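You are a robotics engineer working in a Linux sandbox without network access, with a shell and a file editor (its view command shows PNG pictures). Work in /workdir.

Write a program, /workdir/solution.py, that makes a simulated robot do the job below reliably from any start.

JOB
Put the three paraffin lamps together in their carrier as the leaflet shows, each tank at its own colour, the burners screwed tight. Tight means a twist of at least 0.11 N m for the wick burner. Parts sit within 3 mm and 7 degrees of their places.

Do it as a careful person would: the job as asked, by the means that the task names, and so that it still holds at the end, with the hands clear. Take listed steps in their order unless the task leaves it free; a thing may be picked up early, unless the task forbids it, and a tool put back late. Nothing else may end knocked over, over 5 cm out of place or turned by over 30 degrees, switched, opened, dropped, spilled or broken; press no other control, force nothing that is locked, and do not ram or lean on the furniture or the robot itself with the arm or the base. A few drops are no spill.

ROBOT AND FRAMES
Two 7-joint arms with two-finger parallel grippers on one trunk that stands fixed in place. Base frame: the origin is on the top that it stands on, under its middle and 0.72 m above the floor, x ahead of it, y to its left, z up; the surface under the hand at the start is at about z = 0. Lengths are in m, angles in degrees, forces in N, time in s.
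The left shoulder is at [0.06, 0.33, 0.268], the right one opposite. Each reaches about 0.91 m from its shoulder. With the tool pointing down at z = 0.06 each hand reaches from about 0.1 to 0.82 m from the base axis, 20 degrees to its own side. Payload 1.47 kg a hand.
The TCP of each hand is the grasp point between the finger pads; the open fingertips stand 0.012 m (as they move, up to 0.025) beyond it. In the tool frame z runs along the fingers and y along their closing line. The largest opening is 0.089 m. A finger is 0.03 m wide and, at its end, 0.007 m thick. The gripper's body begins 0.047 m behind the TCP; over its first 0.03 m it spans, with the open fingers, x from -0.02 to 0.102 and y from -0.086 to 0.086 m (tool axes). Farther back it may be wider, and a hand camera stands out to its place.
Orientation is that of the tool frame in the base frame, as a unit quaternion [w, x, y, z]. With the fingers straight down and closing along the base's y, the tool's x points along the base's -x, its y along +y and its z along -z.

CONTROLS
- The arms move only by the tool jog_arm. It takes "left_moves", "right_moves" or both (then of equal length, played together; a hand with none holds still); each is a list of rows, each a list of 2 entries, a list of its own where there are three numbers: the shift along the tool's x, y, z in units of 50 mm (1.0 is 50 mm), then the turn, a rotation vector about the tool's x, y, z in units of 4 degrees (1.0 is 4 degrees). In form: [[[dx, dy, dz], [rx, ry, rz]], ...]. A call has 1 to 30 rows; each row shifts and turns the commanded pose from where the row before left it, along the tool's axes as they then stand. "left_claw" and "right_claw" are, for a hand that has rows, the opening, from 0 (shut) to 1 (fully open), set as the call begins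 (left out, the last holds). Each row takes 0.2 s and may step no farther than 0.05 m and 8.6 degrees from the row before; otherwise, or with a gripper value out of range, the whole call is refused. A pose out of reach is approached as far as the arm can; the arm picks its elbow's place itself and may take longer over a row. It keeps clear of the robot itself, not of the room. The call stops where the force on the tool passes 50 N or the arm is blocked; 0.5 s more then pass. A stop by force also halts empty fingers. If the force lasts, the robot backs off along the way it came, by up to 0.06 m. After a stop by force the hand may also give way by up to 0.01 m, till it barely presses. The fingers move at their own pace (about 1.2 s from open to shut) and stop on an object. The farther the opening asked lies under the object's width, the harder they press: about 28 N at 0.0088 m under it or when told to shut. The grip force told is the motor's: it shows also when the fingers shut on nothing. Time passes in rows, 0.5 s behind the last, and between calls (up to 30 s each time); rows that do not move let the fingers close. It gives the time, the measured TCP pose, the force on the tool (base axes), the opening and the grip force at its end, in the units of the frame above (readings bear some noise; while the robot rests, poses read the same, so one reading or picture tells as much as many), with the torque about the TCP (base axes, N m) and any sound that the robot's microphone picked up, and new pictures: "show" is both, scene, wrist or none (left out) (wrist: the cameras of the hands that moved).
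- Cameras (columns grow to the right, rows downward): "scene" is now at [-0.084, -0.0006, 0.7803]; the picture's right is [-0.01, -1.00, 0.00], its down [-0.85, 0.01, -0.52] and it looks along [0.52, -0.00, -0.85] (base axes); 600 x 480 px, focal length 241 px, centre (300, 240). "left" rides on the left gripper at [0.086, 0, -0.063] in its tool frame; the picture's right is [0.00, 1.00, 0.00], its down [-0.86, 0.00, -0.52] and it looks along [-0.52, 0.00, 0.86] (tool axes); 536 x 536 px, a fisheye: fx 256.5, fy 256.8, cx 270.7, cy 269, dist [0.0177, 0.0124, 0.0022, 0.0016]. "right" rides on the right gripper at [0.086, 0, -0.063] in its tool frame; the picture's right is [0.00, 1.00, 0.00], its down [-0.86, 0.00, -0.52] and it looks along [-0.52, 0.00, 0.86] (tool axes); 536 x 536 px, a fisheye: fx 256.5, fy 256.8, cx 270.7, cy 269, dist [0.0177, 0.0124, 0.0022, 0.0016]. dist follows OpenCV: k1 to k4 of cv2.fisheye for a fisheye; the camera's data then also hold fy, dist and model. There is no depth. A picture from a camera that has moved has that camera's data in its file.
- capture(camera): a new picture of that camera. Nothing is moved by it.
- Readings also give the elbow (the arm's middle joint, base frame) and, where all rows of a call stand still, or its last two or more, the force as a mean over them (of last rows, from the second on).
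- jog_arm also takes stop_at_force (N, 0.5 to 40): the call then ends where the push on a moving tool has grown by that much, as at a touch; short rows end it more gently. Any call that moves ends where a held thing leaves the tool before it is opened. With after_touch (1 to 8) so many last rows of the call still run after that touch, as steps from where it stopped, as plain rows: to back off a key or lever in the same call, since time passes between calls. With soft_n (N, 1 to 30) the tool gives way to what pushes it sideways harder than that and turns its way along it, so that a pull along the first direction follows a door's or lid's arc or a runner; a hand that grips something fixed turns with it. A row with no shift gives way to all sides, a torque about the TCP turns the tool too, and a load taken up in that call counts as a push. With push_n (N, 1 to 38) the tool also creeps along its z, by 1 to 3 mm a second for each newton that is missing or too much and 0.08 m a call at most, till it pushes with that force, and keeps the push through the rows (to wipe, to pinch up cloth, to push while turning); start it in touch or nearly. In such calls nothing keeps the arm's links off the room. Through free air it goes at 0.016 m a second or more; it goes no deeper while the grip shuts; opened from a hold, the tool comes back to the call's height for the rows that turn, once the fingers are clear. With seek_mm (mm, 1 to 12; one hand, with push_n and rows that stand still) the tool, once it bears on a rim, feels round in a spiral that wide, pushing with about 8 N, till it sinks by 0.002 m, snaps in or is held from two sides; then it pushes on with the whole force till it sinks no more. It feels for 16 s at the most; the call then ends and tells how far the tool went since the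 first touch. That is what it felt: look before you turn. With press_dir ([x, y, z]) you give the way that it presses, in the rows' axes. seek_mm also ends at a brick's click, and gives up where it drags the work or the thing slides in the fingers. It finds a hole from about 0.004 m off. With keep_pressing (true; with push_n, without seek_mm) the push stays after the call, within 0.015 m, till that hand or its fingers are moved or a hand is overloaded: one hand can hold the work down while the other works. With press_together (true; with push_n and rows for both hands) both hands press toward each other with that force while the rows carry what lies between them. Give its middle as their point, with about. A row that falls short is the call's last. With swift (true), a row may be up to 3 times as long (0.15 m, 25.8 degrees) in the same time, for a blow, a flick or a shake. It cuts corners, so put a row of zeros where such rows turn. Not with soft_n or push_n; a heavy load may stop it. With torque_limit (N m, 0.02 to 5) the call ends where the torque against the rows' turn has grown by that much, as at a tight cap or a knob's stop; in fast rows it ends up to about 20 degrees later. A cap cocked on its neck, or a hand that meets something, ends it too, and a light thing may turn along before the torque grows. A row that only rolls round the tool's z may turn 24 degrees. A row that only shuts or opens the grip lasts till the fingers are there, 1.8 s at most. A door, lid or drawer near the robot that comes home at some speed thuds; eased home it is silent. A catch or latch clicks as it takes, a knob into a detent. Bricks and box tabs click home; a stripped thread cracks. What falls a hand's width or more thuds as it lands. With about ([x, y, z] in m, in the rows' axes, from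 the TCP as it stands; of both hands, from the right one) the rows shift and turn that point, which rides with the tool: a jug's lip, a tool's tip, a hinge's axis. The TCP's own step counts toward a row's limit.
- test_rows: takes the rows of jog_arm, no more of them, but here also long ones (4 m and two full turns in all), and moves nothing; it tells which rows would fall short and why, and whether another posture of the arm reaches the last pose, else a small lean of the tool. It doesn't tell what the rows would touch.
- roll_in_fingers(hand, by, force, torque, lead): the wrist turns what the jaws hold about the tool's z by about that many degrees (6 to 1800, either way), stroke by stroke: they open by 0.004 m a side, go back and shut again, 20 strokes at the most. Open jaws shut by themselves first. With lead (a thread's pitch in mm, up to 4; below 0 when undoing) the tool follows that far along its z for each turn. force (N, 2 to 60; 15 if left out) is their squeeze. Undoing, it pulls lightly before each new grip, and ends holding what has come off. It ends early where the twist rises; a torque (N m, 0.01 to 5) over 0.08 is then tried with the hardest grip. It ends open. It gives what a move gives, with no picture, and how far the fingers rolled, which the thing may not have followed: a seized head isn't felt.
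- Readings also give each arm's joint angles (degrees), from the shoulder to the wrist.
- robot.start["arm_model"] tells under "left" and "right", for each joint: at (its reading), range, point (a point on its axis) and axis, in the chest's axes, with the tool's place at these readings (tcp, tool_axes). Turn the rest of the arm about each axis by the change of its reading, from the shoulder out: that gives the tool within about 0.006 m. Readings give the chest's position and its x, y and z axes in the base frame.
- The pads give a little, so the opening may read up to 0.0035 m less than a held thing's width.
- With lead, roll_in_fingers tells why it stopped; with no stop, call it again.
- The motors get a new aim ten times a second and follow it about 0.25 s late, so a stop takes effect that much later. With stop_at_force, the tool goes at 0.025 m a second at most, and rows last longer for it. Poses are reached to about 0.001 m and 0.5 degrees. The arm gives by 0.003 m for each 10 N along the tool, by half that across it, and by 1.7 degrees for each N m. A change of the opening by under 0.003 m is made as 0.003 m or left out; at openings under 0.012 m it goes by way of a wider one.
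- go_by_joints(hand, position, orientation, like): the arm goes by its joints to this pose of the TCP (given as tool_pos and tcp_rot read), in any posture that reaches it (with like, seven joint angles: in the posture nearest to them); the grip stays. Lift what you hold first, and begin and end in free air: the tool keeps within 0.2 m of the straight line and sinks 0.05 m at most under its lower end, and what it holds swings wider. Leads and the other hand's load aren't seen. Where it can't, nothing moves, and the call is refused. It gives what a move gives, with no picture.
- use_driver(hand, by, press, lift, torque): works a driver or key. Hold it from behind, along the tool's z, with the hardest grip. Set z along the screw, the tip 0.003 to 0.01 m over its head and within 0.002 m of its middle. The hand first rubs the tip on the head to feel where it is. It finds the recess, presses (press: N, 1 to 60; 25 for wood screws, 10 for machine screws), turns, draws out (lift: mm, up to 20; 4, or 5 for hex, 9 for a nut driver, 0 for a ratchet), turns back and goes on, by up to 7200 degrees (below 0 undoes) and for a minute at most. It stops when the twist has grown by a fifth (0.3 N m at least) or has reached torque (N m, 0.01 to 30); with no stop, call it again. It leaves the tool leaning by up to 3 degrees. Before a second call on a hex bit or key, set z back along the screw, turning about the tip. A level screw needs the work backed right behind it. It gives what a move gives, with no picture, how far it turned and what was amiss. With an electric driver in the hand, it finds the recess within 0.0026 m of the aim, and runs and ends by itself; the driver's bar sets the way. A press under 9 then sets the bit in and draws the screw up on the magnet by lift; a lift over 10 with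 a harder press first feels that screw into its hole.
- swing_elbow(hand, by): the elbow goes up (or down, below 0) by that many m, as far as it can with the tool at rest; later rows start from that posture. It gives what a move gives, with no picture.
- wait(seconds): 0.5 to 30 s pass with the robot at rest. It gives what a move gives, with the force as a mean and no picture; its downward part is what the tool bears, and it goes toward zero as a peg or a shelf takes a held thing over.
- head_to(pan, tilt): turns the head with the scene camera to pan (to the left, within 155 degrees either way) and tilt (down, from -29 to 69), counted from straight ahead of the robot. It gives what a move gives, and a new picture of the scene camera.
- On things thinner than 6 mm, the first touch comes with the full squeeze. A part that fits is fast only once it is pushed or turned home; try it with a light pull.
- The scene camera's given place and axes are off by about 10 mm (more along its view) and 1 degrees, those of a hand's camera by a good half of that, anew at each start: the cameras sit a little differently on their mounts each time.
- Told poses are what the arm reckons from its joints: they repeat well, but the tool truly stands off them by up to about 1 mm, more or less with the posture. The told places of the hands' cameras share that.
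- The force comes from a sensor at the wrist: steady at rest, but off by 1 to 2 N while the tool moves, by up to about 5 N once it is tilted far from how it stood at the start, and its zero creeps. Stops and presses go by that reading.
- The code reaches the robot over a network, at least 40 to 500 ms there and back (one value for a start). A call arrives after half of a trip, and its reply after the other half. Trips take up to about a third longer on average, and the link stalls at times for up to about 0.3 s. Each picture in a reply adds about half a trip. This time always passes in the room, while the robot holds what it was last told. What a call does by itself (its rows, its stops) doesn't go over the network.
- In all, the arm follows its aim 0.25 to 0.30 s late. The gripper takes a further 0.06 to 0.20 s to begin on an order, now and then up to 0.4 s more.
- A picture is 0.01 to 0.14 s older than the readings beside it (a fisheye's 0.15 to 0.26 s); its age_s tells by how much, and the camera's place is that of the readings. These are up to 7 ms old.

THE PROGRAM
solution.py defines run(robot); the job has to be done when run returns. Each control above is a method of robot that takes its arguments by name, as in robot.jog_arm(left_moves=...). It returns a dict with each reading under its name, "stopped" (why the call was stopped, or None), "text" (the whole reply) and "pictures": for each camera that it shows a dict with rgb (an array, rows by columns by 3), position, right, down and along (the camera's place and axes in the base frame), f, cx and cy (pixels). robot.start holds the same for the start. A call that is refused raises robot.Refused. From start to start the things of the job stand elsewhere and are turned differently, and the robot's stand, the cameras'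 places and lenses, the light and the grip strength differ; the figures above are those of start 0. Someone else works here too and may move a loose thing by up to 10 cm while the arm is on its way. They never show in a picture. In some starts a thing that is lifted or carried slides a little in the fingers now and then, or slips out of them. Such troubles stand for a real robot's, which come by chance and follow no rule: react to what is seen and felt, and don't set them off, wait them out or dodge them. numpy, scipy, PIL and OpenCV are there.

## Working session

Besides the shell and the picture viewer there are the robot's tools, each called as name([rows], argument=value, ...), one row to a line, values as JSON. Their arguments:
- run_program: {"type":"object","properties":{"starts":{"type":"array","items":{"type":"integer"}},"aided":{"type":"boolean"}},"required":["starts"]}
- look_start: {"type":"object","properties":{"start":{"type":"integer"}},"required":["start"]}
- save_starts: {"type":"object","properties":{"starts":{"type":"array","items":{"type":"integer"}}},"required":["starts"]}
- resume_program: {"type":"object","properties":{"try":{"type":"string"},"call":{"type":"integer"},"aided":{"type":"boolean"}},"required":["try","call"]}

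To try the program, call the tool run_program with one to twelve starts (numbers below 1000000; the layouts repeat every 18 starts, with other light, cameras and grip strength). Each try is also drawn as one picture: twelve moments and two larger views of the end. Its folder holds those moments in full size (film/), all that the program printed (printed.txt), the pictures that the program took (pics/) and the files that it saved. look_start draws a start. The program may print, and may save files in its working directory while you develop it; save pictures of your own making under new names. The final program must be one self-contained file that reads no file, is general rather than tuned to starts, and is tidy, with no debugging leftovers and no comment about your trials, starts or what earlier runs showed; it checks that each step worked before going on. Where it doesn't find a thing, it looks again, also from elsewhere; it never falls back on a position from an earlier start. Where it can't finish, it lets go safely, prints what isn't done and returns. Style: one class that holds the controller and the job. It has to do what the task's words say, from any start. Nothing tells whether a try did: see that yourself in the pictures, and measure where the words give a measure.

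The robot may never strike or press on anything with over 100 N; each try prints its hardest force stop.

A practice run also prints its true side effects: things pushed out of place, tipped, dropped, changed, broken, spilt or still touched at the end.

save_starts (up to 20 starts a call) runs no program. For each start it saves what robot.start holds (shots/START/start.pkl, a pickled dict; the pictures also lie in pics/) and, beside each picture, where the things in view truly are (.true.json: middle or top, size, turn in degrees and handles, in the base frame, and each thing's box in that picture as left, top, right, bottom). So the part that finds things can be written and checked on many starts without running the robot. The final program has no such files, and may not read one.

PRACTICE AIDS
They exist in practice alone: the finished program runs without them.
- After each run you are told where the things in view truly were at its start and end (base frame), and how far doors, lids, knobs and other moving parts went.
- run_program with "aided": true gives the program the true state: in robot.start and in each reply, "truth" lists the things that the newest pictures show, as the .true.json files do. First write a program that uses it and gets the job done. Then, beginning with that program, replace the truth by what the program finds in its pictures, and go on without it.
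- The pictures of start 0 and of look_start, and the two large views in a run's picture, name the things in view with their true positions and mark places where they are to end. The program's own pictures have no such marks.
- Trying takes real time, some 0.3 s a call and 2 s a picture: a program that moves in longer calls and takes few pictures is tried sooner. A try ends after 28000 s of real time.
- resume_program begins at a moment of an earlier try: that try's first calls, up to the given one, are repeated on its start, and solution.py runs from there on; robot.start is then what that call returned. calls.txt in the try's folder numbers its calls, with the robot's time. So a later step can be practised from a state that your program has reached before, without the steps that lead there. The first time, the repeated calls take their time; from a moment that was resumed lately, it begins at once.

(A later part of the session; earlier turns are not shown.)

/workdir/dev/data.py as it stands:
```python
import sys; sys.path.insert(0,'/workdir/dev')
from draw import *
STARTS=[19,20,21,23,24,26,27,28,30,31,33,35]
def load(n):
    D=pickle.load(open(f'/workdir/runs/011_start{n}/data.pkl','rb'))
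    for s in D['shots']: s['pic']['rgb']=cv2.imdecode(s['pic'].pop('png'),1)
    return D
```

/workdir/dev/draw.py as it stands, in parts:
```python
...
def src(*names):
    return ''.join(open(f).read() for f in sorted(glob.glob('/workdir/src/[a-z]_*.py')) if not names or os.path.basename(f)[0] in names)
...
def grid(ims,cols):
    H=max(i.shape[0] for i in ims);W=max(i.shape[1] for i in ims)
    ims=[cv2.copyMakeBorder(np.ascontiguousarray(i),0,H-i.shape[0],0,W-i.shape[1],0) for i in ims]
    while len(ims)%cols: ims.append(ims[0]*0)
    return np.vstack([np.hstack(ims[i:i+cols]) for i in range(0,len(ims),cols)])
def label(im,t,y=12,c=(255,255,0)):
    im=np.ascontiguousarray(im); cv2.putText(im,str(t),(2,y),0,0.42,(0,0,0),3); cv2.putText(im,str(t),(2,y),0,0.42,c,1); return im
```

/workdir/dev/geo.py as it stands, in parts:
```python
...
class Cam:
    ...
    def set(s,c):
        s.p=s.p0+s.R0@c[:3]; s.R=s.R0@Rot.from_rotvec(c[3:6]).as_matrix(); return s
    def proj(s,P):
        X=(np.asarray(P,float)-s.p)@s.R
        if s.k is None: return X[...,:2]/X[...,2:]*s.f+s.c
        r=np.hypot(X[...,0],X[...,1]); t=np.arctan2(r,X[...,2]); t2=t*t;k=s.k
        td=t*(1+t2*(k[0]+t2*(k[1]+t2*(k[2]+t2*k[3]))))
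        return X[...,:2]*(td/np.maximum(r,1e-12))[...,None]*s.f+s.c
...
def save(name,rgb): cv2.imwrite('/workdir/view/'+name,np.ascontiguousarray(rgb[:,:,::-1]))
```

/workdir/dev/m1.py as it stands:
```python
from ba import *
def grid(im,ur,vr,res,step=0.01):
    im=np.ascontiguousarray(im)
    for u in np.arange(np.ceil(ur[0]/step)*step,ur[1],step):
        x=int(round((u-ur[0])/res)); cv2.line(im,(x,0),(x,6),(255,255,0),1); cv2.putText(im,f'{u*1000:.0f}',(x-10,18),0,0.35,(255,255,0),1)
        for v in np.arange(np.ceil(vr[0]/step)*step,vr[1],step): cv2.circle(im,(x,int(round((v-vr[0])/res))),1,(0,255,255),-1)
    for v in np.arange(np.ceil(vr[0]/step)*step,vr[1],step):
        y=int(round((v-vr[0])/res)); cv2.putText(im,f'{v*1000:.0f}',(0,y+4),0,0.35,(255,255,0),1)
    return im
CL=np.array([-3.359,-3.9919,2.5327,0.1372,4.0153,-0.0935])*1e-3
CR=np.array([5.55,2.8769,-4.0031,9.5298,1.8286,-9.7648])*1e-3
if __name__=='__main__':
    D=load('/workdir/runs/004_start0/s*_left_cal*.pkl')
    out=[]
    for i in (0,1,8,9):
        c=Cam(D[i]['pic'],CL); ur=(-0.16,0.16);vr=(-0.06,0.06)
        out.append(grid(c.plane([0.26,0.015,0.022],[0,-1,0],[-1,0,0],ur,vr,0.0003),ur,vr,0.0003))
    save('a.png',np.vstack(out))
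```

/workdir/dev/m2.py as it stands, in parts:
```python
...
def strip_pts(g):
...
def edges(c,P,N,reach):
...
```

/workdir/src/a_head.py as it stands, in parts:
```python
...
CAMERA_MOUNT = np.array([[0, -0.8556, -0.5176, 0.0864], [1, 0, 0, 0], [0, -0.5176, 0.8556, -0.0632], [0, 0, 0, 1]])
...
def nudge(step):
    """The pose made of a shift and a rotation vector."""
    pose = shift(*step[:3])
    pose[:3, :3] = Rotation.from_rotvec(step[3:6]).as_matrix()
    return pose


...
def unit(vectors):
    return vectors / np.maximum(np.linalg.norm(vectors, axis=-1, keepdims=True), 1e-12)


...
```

```bash
cd /workdir/dev; cat > calall.py <<'EOF'
from data import *
from geo import Cam
from m2 import strip_pts, edges
from scipy.optimize import least_squares
out={}
for n in STARTS:
    D=load(n)
    car=[t for s in D['shots'] for t in s['truth'] or [] if t['name']=='lamp carrier'][0]['centre']
    for h in('left','right'):
        S=[s for s in D['shots'] if s['hand']==h and s['tag'][:3] in('cal','sur','sta')]; cams=[Cam(s['pic']) for s in S]
        G=np.array([car[0],car[1],0,0.0285,0.096,0.029,0.0372,0.0484]);x=np.r_[np.zeros(6),G[:4]]
        for reach in(14,10,6,4,2,2):
            P,N=strip_pts(np.r_[x[6:],G[4:]]);E=[edges(c.set(x[:6]),P,N,reach) for c in cams]
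            W=[1.0*(s['tag'][:3]=='cal' or reach<5) for s in S]
            def fun(x,sep=False):
                P,N=strip_pts(np.r_[x[6:],G[4:]]);r=[w*(((c.set(x[:6]).proj(P)-e[0])*e[1]).sum(1))[e[2]] for c,e,w in zip(cams,E,W)]
                return r if sep else np.concatenate(r+[np.full(400,(x[9]-G[3])/0.002),np.full(400,x[8]/0.002*(reach>5))])
            r=least_squares(fun,x,loss='cauchy',f_scale=max(0.5,reach/4),x_scale=1e-3); x=r.x
        print(n,h[0],(x[:6]*1e3).round(1),((x[6:]-G[:4])*1e3).round(2),[round(float(np.median(np.abs(r))),2) if len(r)>20 else '-' for r in fun(x,True)])
        out[n,h]=x
        if n in(20,33):
          for c,e,s in zip(cams,E,S):
            def f2(d):
                g=np.r_[x[6:],G[4:]];g[:3]+=d;return (((c.proj(strip_pts(g)[0])-e[0])*e[1]).sum(1))[e[2]]
            if e[2].sum()>20: r=least_squares(f2,np.zeros(3),loss='cauchy',f_scale=0.5,x_scale=1e-3);print('   ',s['tag'],(r.x*1e3).round(2),np.median(np.abs(r.fun)).round(2))
pickle.dump(out,open('cal.pkl','wb'))
EOF
python calall.py
```

```text
19 l [ 1.5 -1.8 -9.5  5.8  7.4  3.7] [ 0.67 -0.07 -2.22 -0.02] [0.08, 0.12, 0.1, 0.17, 0.21, 0.25, 0.08, '-', 0.28, 0.25]
19 r [-4.3  2.3 -2.3  0.6  8.5 -5.9] [ 0.94  1.59  0.05 -0.04] [0.24, 0.15, 0.18, 0.17, 0.1, 0.32, 0.22, '-', 0.51, 0.34]
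20 l [ -3.6  -2.9 -10.   -6.5   4.8   5.7] [0.94 0.12 1.38 0.02] [0.18, 0.16, 0.17, 0.18, 0.18, 0.2, 0.31, '-', 0.11, 0.17]
    start [ 0.28 -0.11 -0.19] 0.12
    cal0 [ 0.04 -0.21  1.56] 0.08
    cal1 [ 0.06 -0.   -1.95] 0.06
    cal2 [-0.05 -0.06 -2.2 ] 0.09
    cal3 [0.05 0.12 2.51] 0.08
    cal4 [-0.24 -0.02  1.39] 0.11
    survey0 [-0.54  1.23 -4.24] 0.09
    survey2 [ 0.23  0.15 -0.58] 0.15
    survey3 [-0.37  1.06 -3.05] 0.1
20 r [ 4.3  4.5 -0.1 -8.4  0.8  6.7] [ 0.49 -0.27 -1.25 -0.01] [0.15, 0.12, 0.14, 0.15, 0.2, 0.08, 0.23, '-', 0.17, 0.13]
    start [-0.35  0.01  2.76] 0.05
    cal0 [-0.05  0.05  1.26] 0.07
    cal1 [ 0.06 -0.19 -1.59] 0.06
    cal2 [ 0.06 -0.11 -0.99] 0.07
    cal3 [-0.08  0.29  1.86] 0.07
    cal4 [ 0.05  0.17 -0.42] 0.1
    survey0 [ 0.27 -0.78  0.1 ] 0.05
    survey2 [-0.46  0.27  1.41] 0.07
    survey3 [ 0.4   0.44 -1.22] 0.15
21 l [ 2.8  4.4 -6.8  9.4 -7.8  8.9] [ 0.41 -0.1  -0.98  0.01] [0.1, 0.15, 0.11, 0.15, 0.14, 0.13, 0.1, 0.1, 0.16, 0.24]
21 r [ -2.2   1.7  14.5 -15.7   5.   -2.6] [ 1.02 -0.23 -1.28 -0.02] [0.11, 0.09, 0.09, 0.14, 0.17, 0.11, 0.23, '-', 0.14, 0.17]
23 l [ 4.5 -1.3 -3.9  7.5  0.6 -2.2] [ 0.41  0.38  0.64 -0.01] [0.12, 0.09, 0.14, 0.16, 0.2, 0.09, 0.25, '-', 0.12, 0.14]
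23 r [-0.1 -3.9  4.7 -1.6 -4.2 -2.9] [ 0.79  0.13 -0.71 -0.02] [0.08, 0.09, 0.08, 0.26, 0.19, 0.11, 0.11, '-', 0.2, 0.15]
24 l [ 4.6 -3.7 -1.3  1.1 15.1  1.8] [0.39 0.01 0.4  0.01] ['-', 0.08, 0.12, 0.28, 0.23, 0.13, 0.21, '-', 0.29, 0.15]
24 r [ -0.7  -1.5  13.3   4.4 -10.5   9.8] [ 0.82  0.51 -0.48 -0.02] [0.13, 0.1, 0.16, 0.17, 0.17, 0.11, 0.15, '-', 0.27, 0.27]
26 l [  4.9  -0.3 -12.2   6.9  -7.8  -3.4] [ 0.59 -0.29 -0.61  0.01] [0.1, 0.16, 0.08, 0.18, 0.13, 0.17, 0.15, '-', 0.24, 0.17]
26 r [  1.1   3.5 -16.   12.   -5.3   4.5] [ 0.92  0.2  -1.7  -0.01] [0.09, 0.1, 0.13, 0.17, 0.14, 0.15, 0.2, '-', 0.09, 0.2]
27 l [-1.6  2.7 -8.3 -6.4  9.9  7.9] [ 0.01 -0.02  0.83  0.04] [0.23, 0.22, 0.1, 0.13, 0.12, 0.32, 0.13, '-', 0.3, 0.18]
27 r [  1.4   2.8   7.4  10.4   4.5 -12.2] [-1.1   0.55  0.63 -0.02] [0.15, 0.1, 0.13, 0.12, 0.09, 0.15, 0.09, '-', 0.29, 0.15]
28 l [ -5.4   1.7  -8.6  -7.1  15.7 -11.5] [0.06 0.01 1.83 0.01] [0.2, 0.42, 0.41, 0.32, 0.23, 0.17, 0.44, '-', 0.18, 0.13]
28 r [-0.7  0.2 -4.8  0.1 13.9  0.3] [-0.49  0.77  0.26 -0.03] [0.13, 1.03, 0.1, 0.22, 0.18, 0.2, 0.3, '-', 0.86, 0.23]
30 l [  0.1   1.4   3.6   2.3  -3.8 -11.4] [ 0.29 -0.38 -1.03  0.01] [0.13, 0.14, 0.14, 0.18, 0.19, 0.22, 0.32, '-', 0.17, 0.2]
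30 r [ 3.8 -0.9  7.9 -9.3  9.3 -4.4] [ 1.4  -0.54 -1.37  0.01] ['-', 0.13, 0.09, 0.13, 0.12, 0.16, 0.24, '-', 0.22, 0.11]
31 l [-1.3  3.3 -7.1  5.5 -3.4 -5.7] [0.49 0.31 0.76 0.  ] [0.08, 0.11, 0.18, 0.13, 0.18, 0.11, 0.23, 0.11, 0.12, 0.15]
31 r [-2.7  1.9  4.7  2.8  8.   2.6] [ 0.69 -0.17 -0.7   0.01] [0.15, 0.09, 0.13, 0.14, 0.13, 0.18, 0.25, '-', 0.19, 0.18]
33 l [-6.8 -0.7 -5.9 -4.9 -7.2 -8.4] [ 0.03 -0.79 -1.33  0.03] [0.14, 0.8, 0.08, 0.55, 0.32, 0.26, 0.24, '-', 0.44, 0.26]
    start [0.18 0.17 2.88] 0.1
    cal0 [0.88 0.11 7.66] 0.07
    cal1 [-0.05 -0.29  0.4 ] 0.08
    cal2 [ 0.36  0.92 -0.63] 0.09
    cal3 [-0.22  0.36 -1.27] 0.06
    cal4 [-0.35 -0.26  1.08] 0.1
    survey0 [-0.13  0.63  1.09] 0.04
    survey2 [ 1.45 -0.07  8.14] 0.17
    survey3 [-0.61 -0.32 -3.05] 0.14
33 r [-2.3  2.5  1.  -7.2 -2.6  2.5] [ 0.04  0.33  0.19 -0.03] [0.22, 0.21, 0.19, 0.21, 0.17, 0.38, 0.44, 0.09, 0.25, 0.16]
    start [-0.61 -0.17  4.86] 0.07
    cal0 [-0.04  0.31 -1.97] 0.09
    cal1 [-0.16  0.07  0.96] 0.08
    cal2 [-0.08 -0.02  0.83] 0.13
    cal3 [0.12 0.   0.58] 0.06
    cal4 [0.58 0.09 1.35] 0.11
    survey0 [-0.41 -1.52 -0.37] 0.08
    survey1 [-0.02 -1.85  2.19] 0.07
    survey2 [ 0.6  -1.5  -2.87] 0.12
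    survey3 [-0.02 -0.92 -1.7 ] 0.16
35 l [ 1.2  1.9 -6.3  2.2 -1.7  6.7] [ 0.52 -0.05 -1.85  0.01] [0.15, 0.18, 0.15, 0.23, 0.17, 0.17, 0.14, '-', 0.72, 0.52]
35 r [  0.8   0.1  -7.6 -11.    4.9   5.7] [ 0.66  0.48  0.5  -0.01] [0.14, 0.12, 0.17, 0.17, 0.13, 0.18, 0.11, '-', 0.34, 0.23]
```

```bash
cd /workdir/dev; cat > /tmp/t3.py <<'EOF'
import sys; sys.path.insert(0,'/workdir/dev')
from data import *
exec(src('a'))
for n in(20,28,33):
    D=load(n)
    for s in D['shots'][:11]:
        r=s['reading'];h=s['hand'];w,x,y,z=r[h+'_tcp_rot'];T=nudge(np.r_[r[h+'_tool_pos'],Rotation.from_quat([x,y,z,w]).as_rotvec()])@CAMERA_MOUNT
        p=s['pic'];R=np.array([p['right'],p['down'],p['along']]).T
        print(n,s['tag'],p.get('age_s'),((p['position']-T[:3,3])*1e3).round(1),(Rotation.from_matrix(R@T[:3,:3].T).as_rotvec()*1e3).round(1),r['clock'])
EOF
python /tmp/t3.py; sed -n 1,16p ../runs/011_start33/log.txt | cut -c1-200; sed -n 1,12p ../runs/011_start33/calls.txt | cut -c1-120
```

```text
20 start 0.229 [ 0.5 -0.1  0.1] [ 0.5  0.1 -0.9] 0.0
20 start 0.186 [ 0.4 -0.6 -0.4] [ 0.6  0.2 -1.2] 0.0
20 cal0 0.208 [ 0.6  0.  -0. ] [ 0.5  1.8 -0.5] 6.7
20 cal1 0.216 [0.2 0.4 0.1] [ 0.  -1.  -2.2] 9.3
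20 cal2 0.229 [ 0.5 -0.2  0.1] [ 2.6  0.  -3.8] 14.8
20 cal3 0.21 [ 0.1  0.1 -0.3] [0.5 1.1 1.6] 16.6
20 cal4 0.2 [ 0.2 -0.1 -0.3] [ 2.2 -0.3  0.2] 22.9
20 survey0 0.225 [ 0.1 -0.3 -0.2] [ 1.7  2.  -1.9] 24.7
20 survey1 0.222 [ 0.2 -0.3 -0.1] [ 0.9 -3.4 -0.6] 26.7
20 survey2 0.229 [ 0.2 -0.   0.1] [ 0.3 -0.3 -2.1] 30.8
20 survey3 0.218 [ 0.1 -0.2  0. ] [ 2.1 -0.8 -3.6] 34.1
28 start 0.209 [0.  0.2 0.1] [-0.3  0.3 -1. ] 0.0
28 start 0.182 [-0.3  0.3 -0. ] [-0.4  2.1  0.3] 0.0
28 cal0 0.202 [-0.1  0.5 -0.1] [-0.5  0.6 -1.8] 6.1
28 cal1 0.229 [-0.1  0.2 -0. ] [-0.4  0.9 -0.7] 8.4
28 cal2 0.207 [-0.3 -0.1 -0.2] [-0.1 -0.6 -1.2] 13.6
28 cal3 0.213 [-0.7  0.1  0.3] [-0.1  0.2  0.2] 15.1
28 cal4 0.212 [-0.1 -0.   0.2] [-0.7  0.4 -1. ] 21.0
28 survey0 0.221 [-0.   0.2  0.1] [-0.7  0.9 -2.6] 22.6
28 survey1 0.21 [ 0.   0.3 -0.2] [-0.2  0.3 -1.4] 24.3
28 survey2 0.207 [-0.2 -0.1  0.1] [ 1.2 -0.1 -1.7] 28.2
28 survey3 0.208 [-0.4  0.  -0.2] [-0.5 -1.6 -2.2] 31.2
33 start 0.165 [-0.2  0.2 -0.1] [-2.  -0.4  1.1] 0.0
33 start 0.245 [-0.2  0.3 -0. ] [-2.  -0.6  1.5] 0.0
33 cal0 0.185 [1.2 0.7 0.7] [-6.6  0.1  4.5] 9.7
33 cal1 0.195 [-0.1  0.3  0.1] [-3.  -2.7  0.5] 12.3
33 cal2 0.166 [0.2 0.  0.1] [-1.7 -1.3 -0.5] 18.0
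33 cal3 0.165 [-0.8 -0.2  0.2] [-2.5 -1.5 -2.8] 19.9
33 cal4 0.17 [-0.3 -0.2  0.1] [ 0.1 -0.8  1. ] 26.2
33 survey0 0.169 [-0.5  0.1  0. ] [-1.9  0.4 -0.2] 30.2
33 survey1 0.198 [-0.4 -0.4 -0.1] [-1.1 -1.7  1. ] 32.4
33 survey2 0.166 [-0.1  0.5  0.1] [-2.2 -0.9  0. ] 37.9
33 survey3 0.195 [-0.3  0.3 -0.2] [-2.2 -0.4  0.4] 40.9
1 1.3 jog_arm left [0.3893, -0.0386, 0.3302] [43, 3, 6, 97, 0, 80, -132] w 0.0888 F [0.2, -0.1, -0.4]   real 4.2 
2 2.2 jog_arm right [0.068, -0.7304, 0.3302] [-79, -16, -8, 116, -2, 79, 93] w 0.0888 F [0.3, -0.3, -0.1]   real 3.8 
3 4.2 go_by_joints right [0.2433, -0.7101, 0.3962] [-24, -13, -38, 100, -1, 89, 93] w 0.0888 F [-0.2, 0.0, -0.5]  like [-23, -13, -39, 100, -1, 89, 93] real 8.3 
4 6.2 go_by_joints right [0.3932, -0.61, 0.4477] [29, -9, -67, 84, 1, 100, 92] w 0.0888 F [-0.1, -0.1, 0.1]  like [34, -10, -69, 84, -1, 100, 93] real 7.6 
5 8.3 go_by_joints right [0.4791, -0.4377, 0.5052] [89, -10, -97, 68, -2, 110, 94] w 0.0888 F [0.1, 0.1, -0.5]  like [90, -8, -100, 68, 0, 110, 93] real 9.3 
6 9.7 go_by_joints left [0.2359, -0.1855, 0.1575] [60, 19, 12, 105, -5, 57, -106] w 0.0888 F [-0.5, -0.2, 0.2]  like [63, 18, 9, 106, -4, 56, -107] real 5.2 
7 9.7 capture left real 3.7 
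8 12.3 go_by_joints left [0.2168, -0.1852, 0.1375] [63, 19, 11, 109, -4, 53, -34] w 0.0888 F [0.2, 0.1, -0.1]  like [62, 19, 12, 109, -5, 53, -34] real 7.2 
9 12.3 capture left real 3.7 
10 15.3 go_by_joints left [0.217, -0.185, 0.138] [64, 19, 10, 109, -4, 53, 55] w 0.0888 F [0.0, 0.1, 0.3]  like [63, 19, 11, 109, -4, 53, 56] real 8.0 
11 18.0 go_by_joints left [0.2167, -0.1844, 0.1381] [63, 19, 11, 109, -4, 53, 146] w 0.0888 F [0.0, -0.2, -0.3]  like [63, 19, 11, 109, -4, 53, 146] real 12.5 
12 18.0 capture left real 5.4 
13 19.9 go_by_joints left [0.1822, -0.2051, 0.1275] [66, 22, 13, 106, -6, 53, 111] w 0.0888 F [-0.1, -0.1, -0.1]  like [66, 22, 12, 107, -6, 53, 111] real 5.0 
14 19.9 capture left real 2.7 
15 23.2 go_by_joints left [0.2566, -0.1852, 0.2005] [55, 18, 13, 98, 3, 66, 3] w 0.0888 F [0.0, -0.1, -0.2]  like [56, 19, 12, 98, 3, 66, 3] real 9.1 
16 26.2 go_by_joints left [0.3102, -0.1512, 0.2808] [43, 16, 16, 90, 10, 79, -104] w 0.0888 F [0.0, -0.4, -0.2]  like [47, 15, 12, 90, 12, 79, -105] real 10.9 
1 1.3 s jog_arm
2 2.2 s jog_arm
3 4.2 s go_by_joints
4 6.2 s go_by_joints
5 8.3 s go_by_joints
6 9.7 s go_by_joints
7 9.9 s capture
8 12.3 s go_by_joints
9 12.5 s capture
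10 15.3 s go_by_joints
11 18.0 s go_by_joints
12 18.1 s capture
```

```bash
cd /workdir/dev; python m2.py 2>&1 | grep -v '^    '; cat > colours.py <<'EOF'
from data import *
from geo import Cam
exec(src('a'))
cal=pickle.load(open('cal.pkl','rb'))
rng=np.random.default_rng(0)
out={}
def add(k,c,P,n,h,tag):
    uv=c.proj(P); ok=(np.hypot(*(uv-268).T)<250)&(uv[:,1]<310)&(((P-c.p)@c.R[:,2])>0)
    uv=np.round(uv[ok]).astype(int); px=c.rgb[uv[:,1],uv[:,0]]
    if len(px): out.setdefault(k,[]).append((n,h,tag,px))
for n in STARTS:
    D=load(n); car=[t for s in D['shots'] for t in s['truth'] or [] if t['name']=='lamp carrier'][0]['centre']
    for s in D['shots']:
        h=s['hand']; c=Cam(s['pic'],cal[n,h][:6]); a=(n,h,s['tag'])
        if s['tag'][:3] in('sur','cal'):
            add('table',c,np.c_[car[0]+rng.uniform(-0.17,-0.09,100),car[1]+rng.uniform(-0.15,0.15,100),np.zeros(100)],*a)
            if h=='right': add('board',c,np.c_[car[0]+rng.uniform(-0.08,0.15,200),car[1]+rng.uniform(-0.36,-0.24,200),np.full(200,0.008)],*a)
            for k,nm in((1,'rstrip'),(0,'gstrip'),(-1,'bstrip')): add(nm,c,np.c_[car[0]+rng.uniform(-0.045,-0.041,30),car[1]+0.096*k+rng.uniform(-0.02,0.02,30),np.full(30,0.0285)],*a)
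            add('carrier',c,np.c_[car[0]+rng.uniform(0.03,0.045,50),car[1]+rng.uniform(-0.12,0.12,50),np.full(50,0.028)],*a)
        for t in s['truth'] or []:
            P=np.array(t['centre']); d=P-c.p
            if np.linalg.norm(d)>(0.45 if s['tag'][:3]=='sur' else 0.22): continue
            u=unit(np.cross(d,[0.1,0.2,1])); v=unit(np.cross(d,u)); ang=rng.uniform(0,6.3,60); R=np.sqrt(rng.uniform(0,1,60))
            disc=lambda r,P=P:P+r*R[:,None]*(np.cos(ang)[:,None]*u+np.sin(ang)[:,None]*v)
            nm=t['name']
            if 'tank' in nm: add(nm.split()[0],c,disc(0.018,P-[0,0,0.008]),*a)
            elif nm=='wick burner': add('brass' if t['tilt']<5 else 'brasslying',c,disc(0.014,P+[0,0,0.01]) if t['tilt']<5 else disc(0.008),*a)
            elif 'dome' in nm: add('copper',c,disc(0.01),*a)
            elif 'glass' in nm:
                add('glass',c,disc(0.013,P-[0,0,0.012]),*a)
                if t['tilt']<3: add('rim',c,P+np.c_[0.0143*np.cos(ang),0.0143*np.sin(ang),np.full(60,0.048)],*a)
pickle.dump(out,open('/tmp/col.pkl','wb'))
ims=[]
for k,L in out.items():
    px=np.vstack([l[3] for l in L]); l=np.log(px+6.0); u=l[:,0]-l[:,1]; v=l[:,1]-l[:,2]
    im=np.full((360,360,3),255,np.uint8); x=np.clip((u+1.5)*90,0,359).astype(int); y=np.clip(359-(v+1.5)*90,0,359).astype(int)
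    for g in np.arange(-1.5,2.5,0.5): im[:,int((g+1.5)*90)]=200 if g else 100; im[359-int((g+1.5)*90)]=200 if g else 100
    im[y,x]=px; ims.append(label(im,k))
    print(k.ljust(11),len(px),'u',np.percentile(u,[2,10,50,90,98]).round(2),'v',np.percentile(v,[2,10,50,90,98]).round(2),'L',np.percentile(px.max(1),[2,10,50,90,98]))
save('a.png',grid(ims,5))
for n in STARTS:
    print(n,[np.median(np.diff(-np.log(np.vstack([l[3] for l in out[k] if l[0]==n and l[1]==h])+6.0),axis=1),0).round(2) for k,h in(('table','left'),('table','right'),('board','right'),('glass','right'))])
EOF
python colours.py
```

```text
left cam [ -3.61  -3.68   1.24   0.11   5.82  -4.36 410.05  15.7    5.88  28.59  96.13  29.1  187.18 198.43]
[0.16, 0.1, 0.09, 0.13, 0.12, 0.17, 0.11, 0.12, 0.07, 0.12]
left tool [  -2.96   -3.7     1.07   -0.4     1.95    2.21    8.37   15.17   -1.1    28.58   96.25   29.13 -214.57 -203.32]
[0.23, 0.17, 0.19, 0.14, 0.19, 0.15, 0.16, 0.1, 0.19, 0.14]
right cam [   5.61    2.66   -4.09    8.6     2.11  -10.08   31.39   13.71    3.93   28.18   95.76   28.98 -191.37 -180.22]
[0.11, 0.09, 0.08, 0.14, 0.09, 0.09, 0.12, 0.12, 0.1, 0.11]
right tool [  6.04   3.54  -4.77  11.32  -0.49  -0.09 205.84  15.11  -5.87  28.83  95.95  29.05 -17.3   -6.12]
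[0.18, 0.09, 0.29, 0.12, 0.22, 0.09, 0.16, 0.14, 0.13, 0.08]
table       12175 u [0.06 0.1  0.14 0.18 0.21] v [0.16 0.19 0.23 0.29 0.32] L [158. 169. 195. 219. 234.]
rstrip      3462 u [0.48 0.89 1.3  1.41 1.48] v [-0.07 -0.05  0.02  0.06  0.09] L [166. 173. 193. 214. 227.]
gstrip      4199 u [-1.34 -1.22 -0.8  -0.5  -0.45] v [0.2  0.23 0.32 0.46 0.5 ] L [124. 133. 161. 183. 195.]
bstrip      3435 u [-1.01 -0.81 -0.42 -0.28 -0.23] v [-0.55 -0.47 -0.33 -0.26 -0.23] L [163.   174.   207.   229.   246.32]
carrier     6758 u [0.02 0.05 0.23 0.37 0.44] v [-0.03 -0.01  0.08  0.19  0.24] L [ 66.  85. 119. 180. 202.]
blue        4913 u [-1.12 -0.98 -0.49  0.35  0.54] v [-0.85 -0.73 -0.49  0.98  1.54] L [  8.    38.   121.   169.   203.76]
brass       6926 u [0.05 0.14 0.35 0.61 0.92] v [0.   0.49 0.97 1.42 2.01] L [ 32.  48. 101. 209. 250.]
brasslying  8590 u [0.01 0.11 0.4  0.75 1.01] v [0.17 0.39 0.97 1.43 1.87] L [ 21.  43. 100. 228. 255.]
red         5782 u [0.09 0.24 0.98 1.64 1.81] v [-0.38 -0.1   0.04  1.12  1.66] L [  6.   37.1 140.  190.  225. ]
green       4807 u [-1.47 -1.3  -0.44  0.33  0.47] v [-0.22  0.13  0.57  1.15  1.68] L [  5.    21.   100.   156.   211.88]
board       11892 u [0.02 0.08 0.16 0.26 0.32] v [0.03 0.06 0.18 0.29 0.36] L [ 95. 120. 158. 199. 212.]
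glass       13072 u [-0.07 -0.02  0.08  0.16  0.23] v [0.02 0.08 0.19 0.28 0.32] L [ 86. 100. 133. 167. 200.]
rim         10903 u [-0.05  0.    0.07  0.16  0.21] v [-0.01  0.03  0.13  0.22  0.27] L [ 89. 114. 161. 219. 244.]
copper      11951 u [0.09 0.23 0.65 1.09 1.29] v [-0.27  0.    0.52  0.82  1.01] L [  8.  21. 123. 226. 255.]
19 [array([0.18, 0.26]), array([0.15, 0.24]), array([0.17, 0.19]), array([0.1, 0.2])]
20 [array([0.14, 0.24]), array([0.18, 0.27]), array([0.19, 0.21]), array([0.11, 0.21])]
21 [array([0.14, 0.23]), array([0.15, 0.24]), array([0.18, 0.21]), array([0.1 , 0.23])]
23 [array([0.15, 0.22]), array([0.12, 0.2 ]), array([0.16, 0.17]), array([0.06, 0.19])]
24 [array([0.13, 0.24]), array([0.15, 0.23]), array([0.19, 0.2 ]), array([0.06, 0.19])]
26 [array([0.18, 0.28]), array([0.15, 0.25]), array([0.17, 0.2 ]), array([0.11, 0.23])]
27 [array([0.14, 0.22]), array([0.15, 0.23]), array([0.18, 0.19]), array([0.11, 0.2 ])]
28 [array([0.14, 0.24]), array([0.1, 0.2]), array([0.12, 0.15]), array([0.05, 0.15])]
30 [array([0.15, 0.25]), array([0.12, 0.23]), array([0.18, 0.22]), array([0.08, 0.2 ])]
31 [array([0.14, 0.23]), array([0.13, 0.23]), array([0.17, 0.21]), array([0.07, 0.18])]
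33 [array([0.17, 0.25]), array([0.06, 0.19]), array([0.13, 0.17]), array([0.  , 0.16])]
35 [array([0.1 , 0.23]), array([0.14, 0.21]), array([0.18, 0.17]), array([0.04, 0.12])]
```

View /workdir/view/a.png

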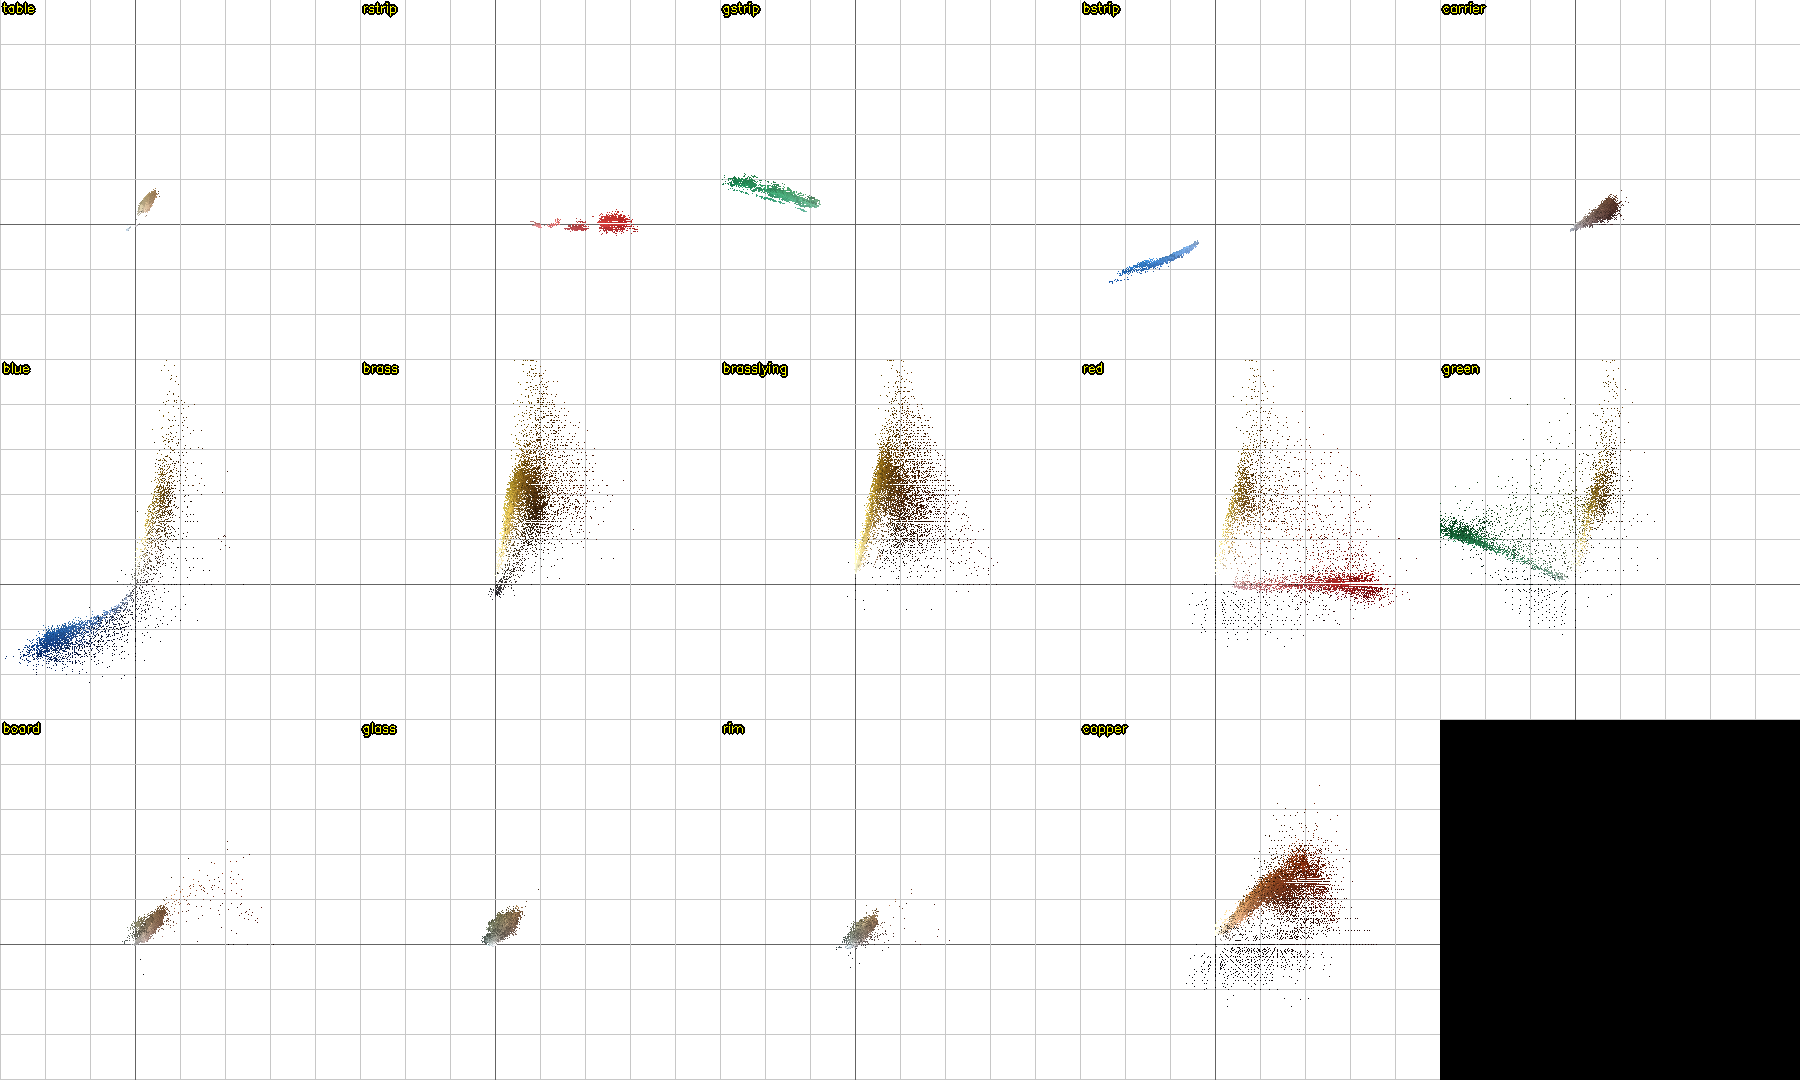

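```bash
cd /workdir/dev; cat > /tmp/t4.py <<'EOF'
import sys; sys.path.insert(0,'/workdir/dev')
from data import *
rows=[]
for n,tag in((21,'survey0'),(33,'survey3'),(28,'chimney')):
    D=load(n); s=[s for s in D['shots'] if s['hand']=='right' and s['tag'].startswith(tag)][0]
    rgb=s['pic']['rgb'][:400]; l=np.log(cv2.GaussianBlur(rgb.astype(np.float32),(0,0),0.7)+8); u=l[...,0]-l[...,1]; v=l[...,1]-l[...,2]
    g=cv2.GaussianBlur(0.5*v-u,(0,0),1); cool=-(u+0.5*v)
    th=cv2.morphologyEx(cool,cv2.MORPH_TOPHAT,np.ones((7,7),np.uint8))
    sh=lambda m,a,b:np.repeat(np.clip((m-a)/(b-a)*255,0,255).astype(np.uint8)[...,None],3,2)
    rows+=[rgb,sh(g,-0.15,0.15),sh(th,0,0.2)]
save('a.png',grid(rows,3))
EOF
python /tmp/t4.py
```

```text
(no output)
```

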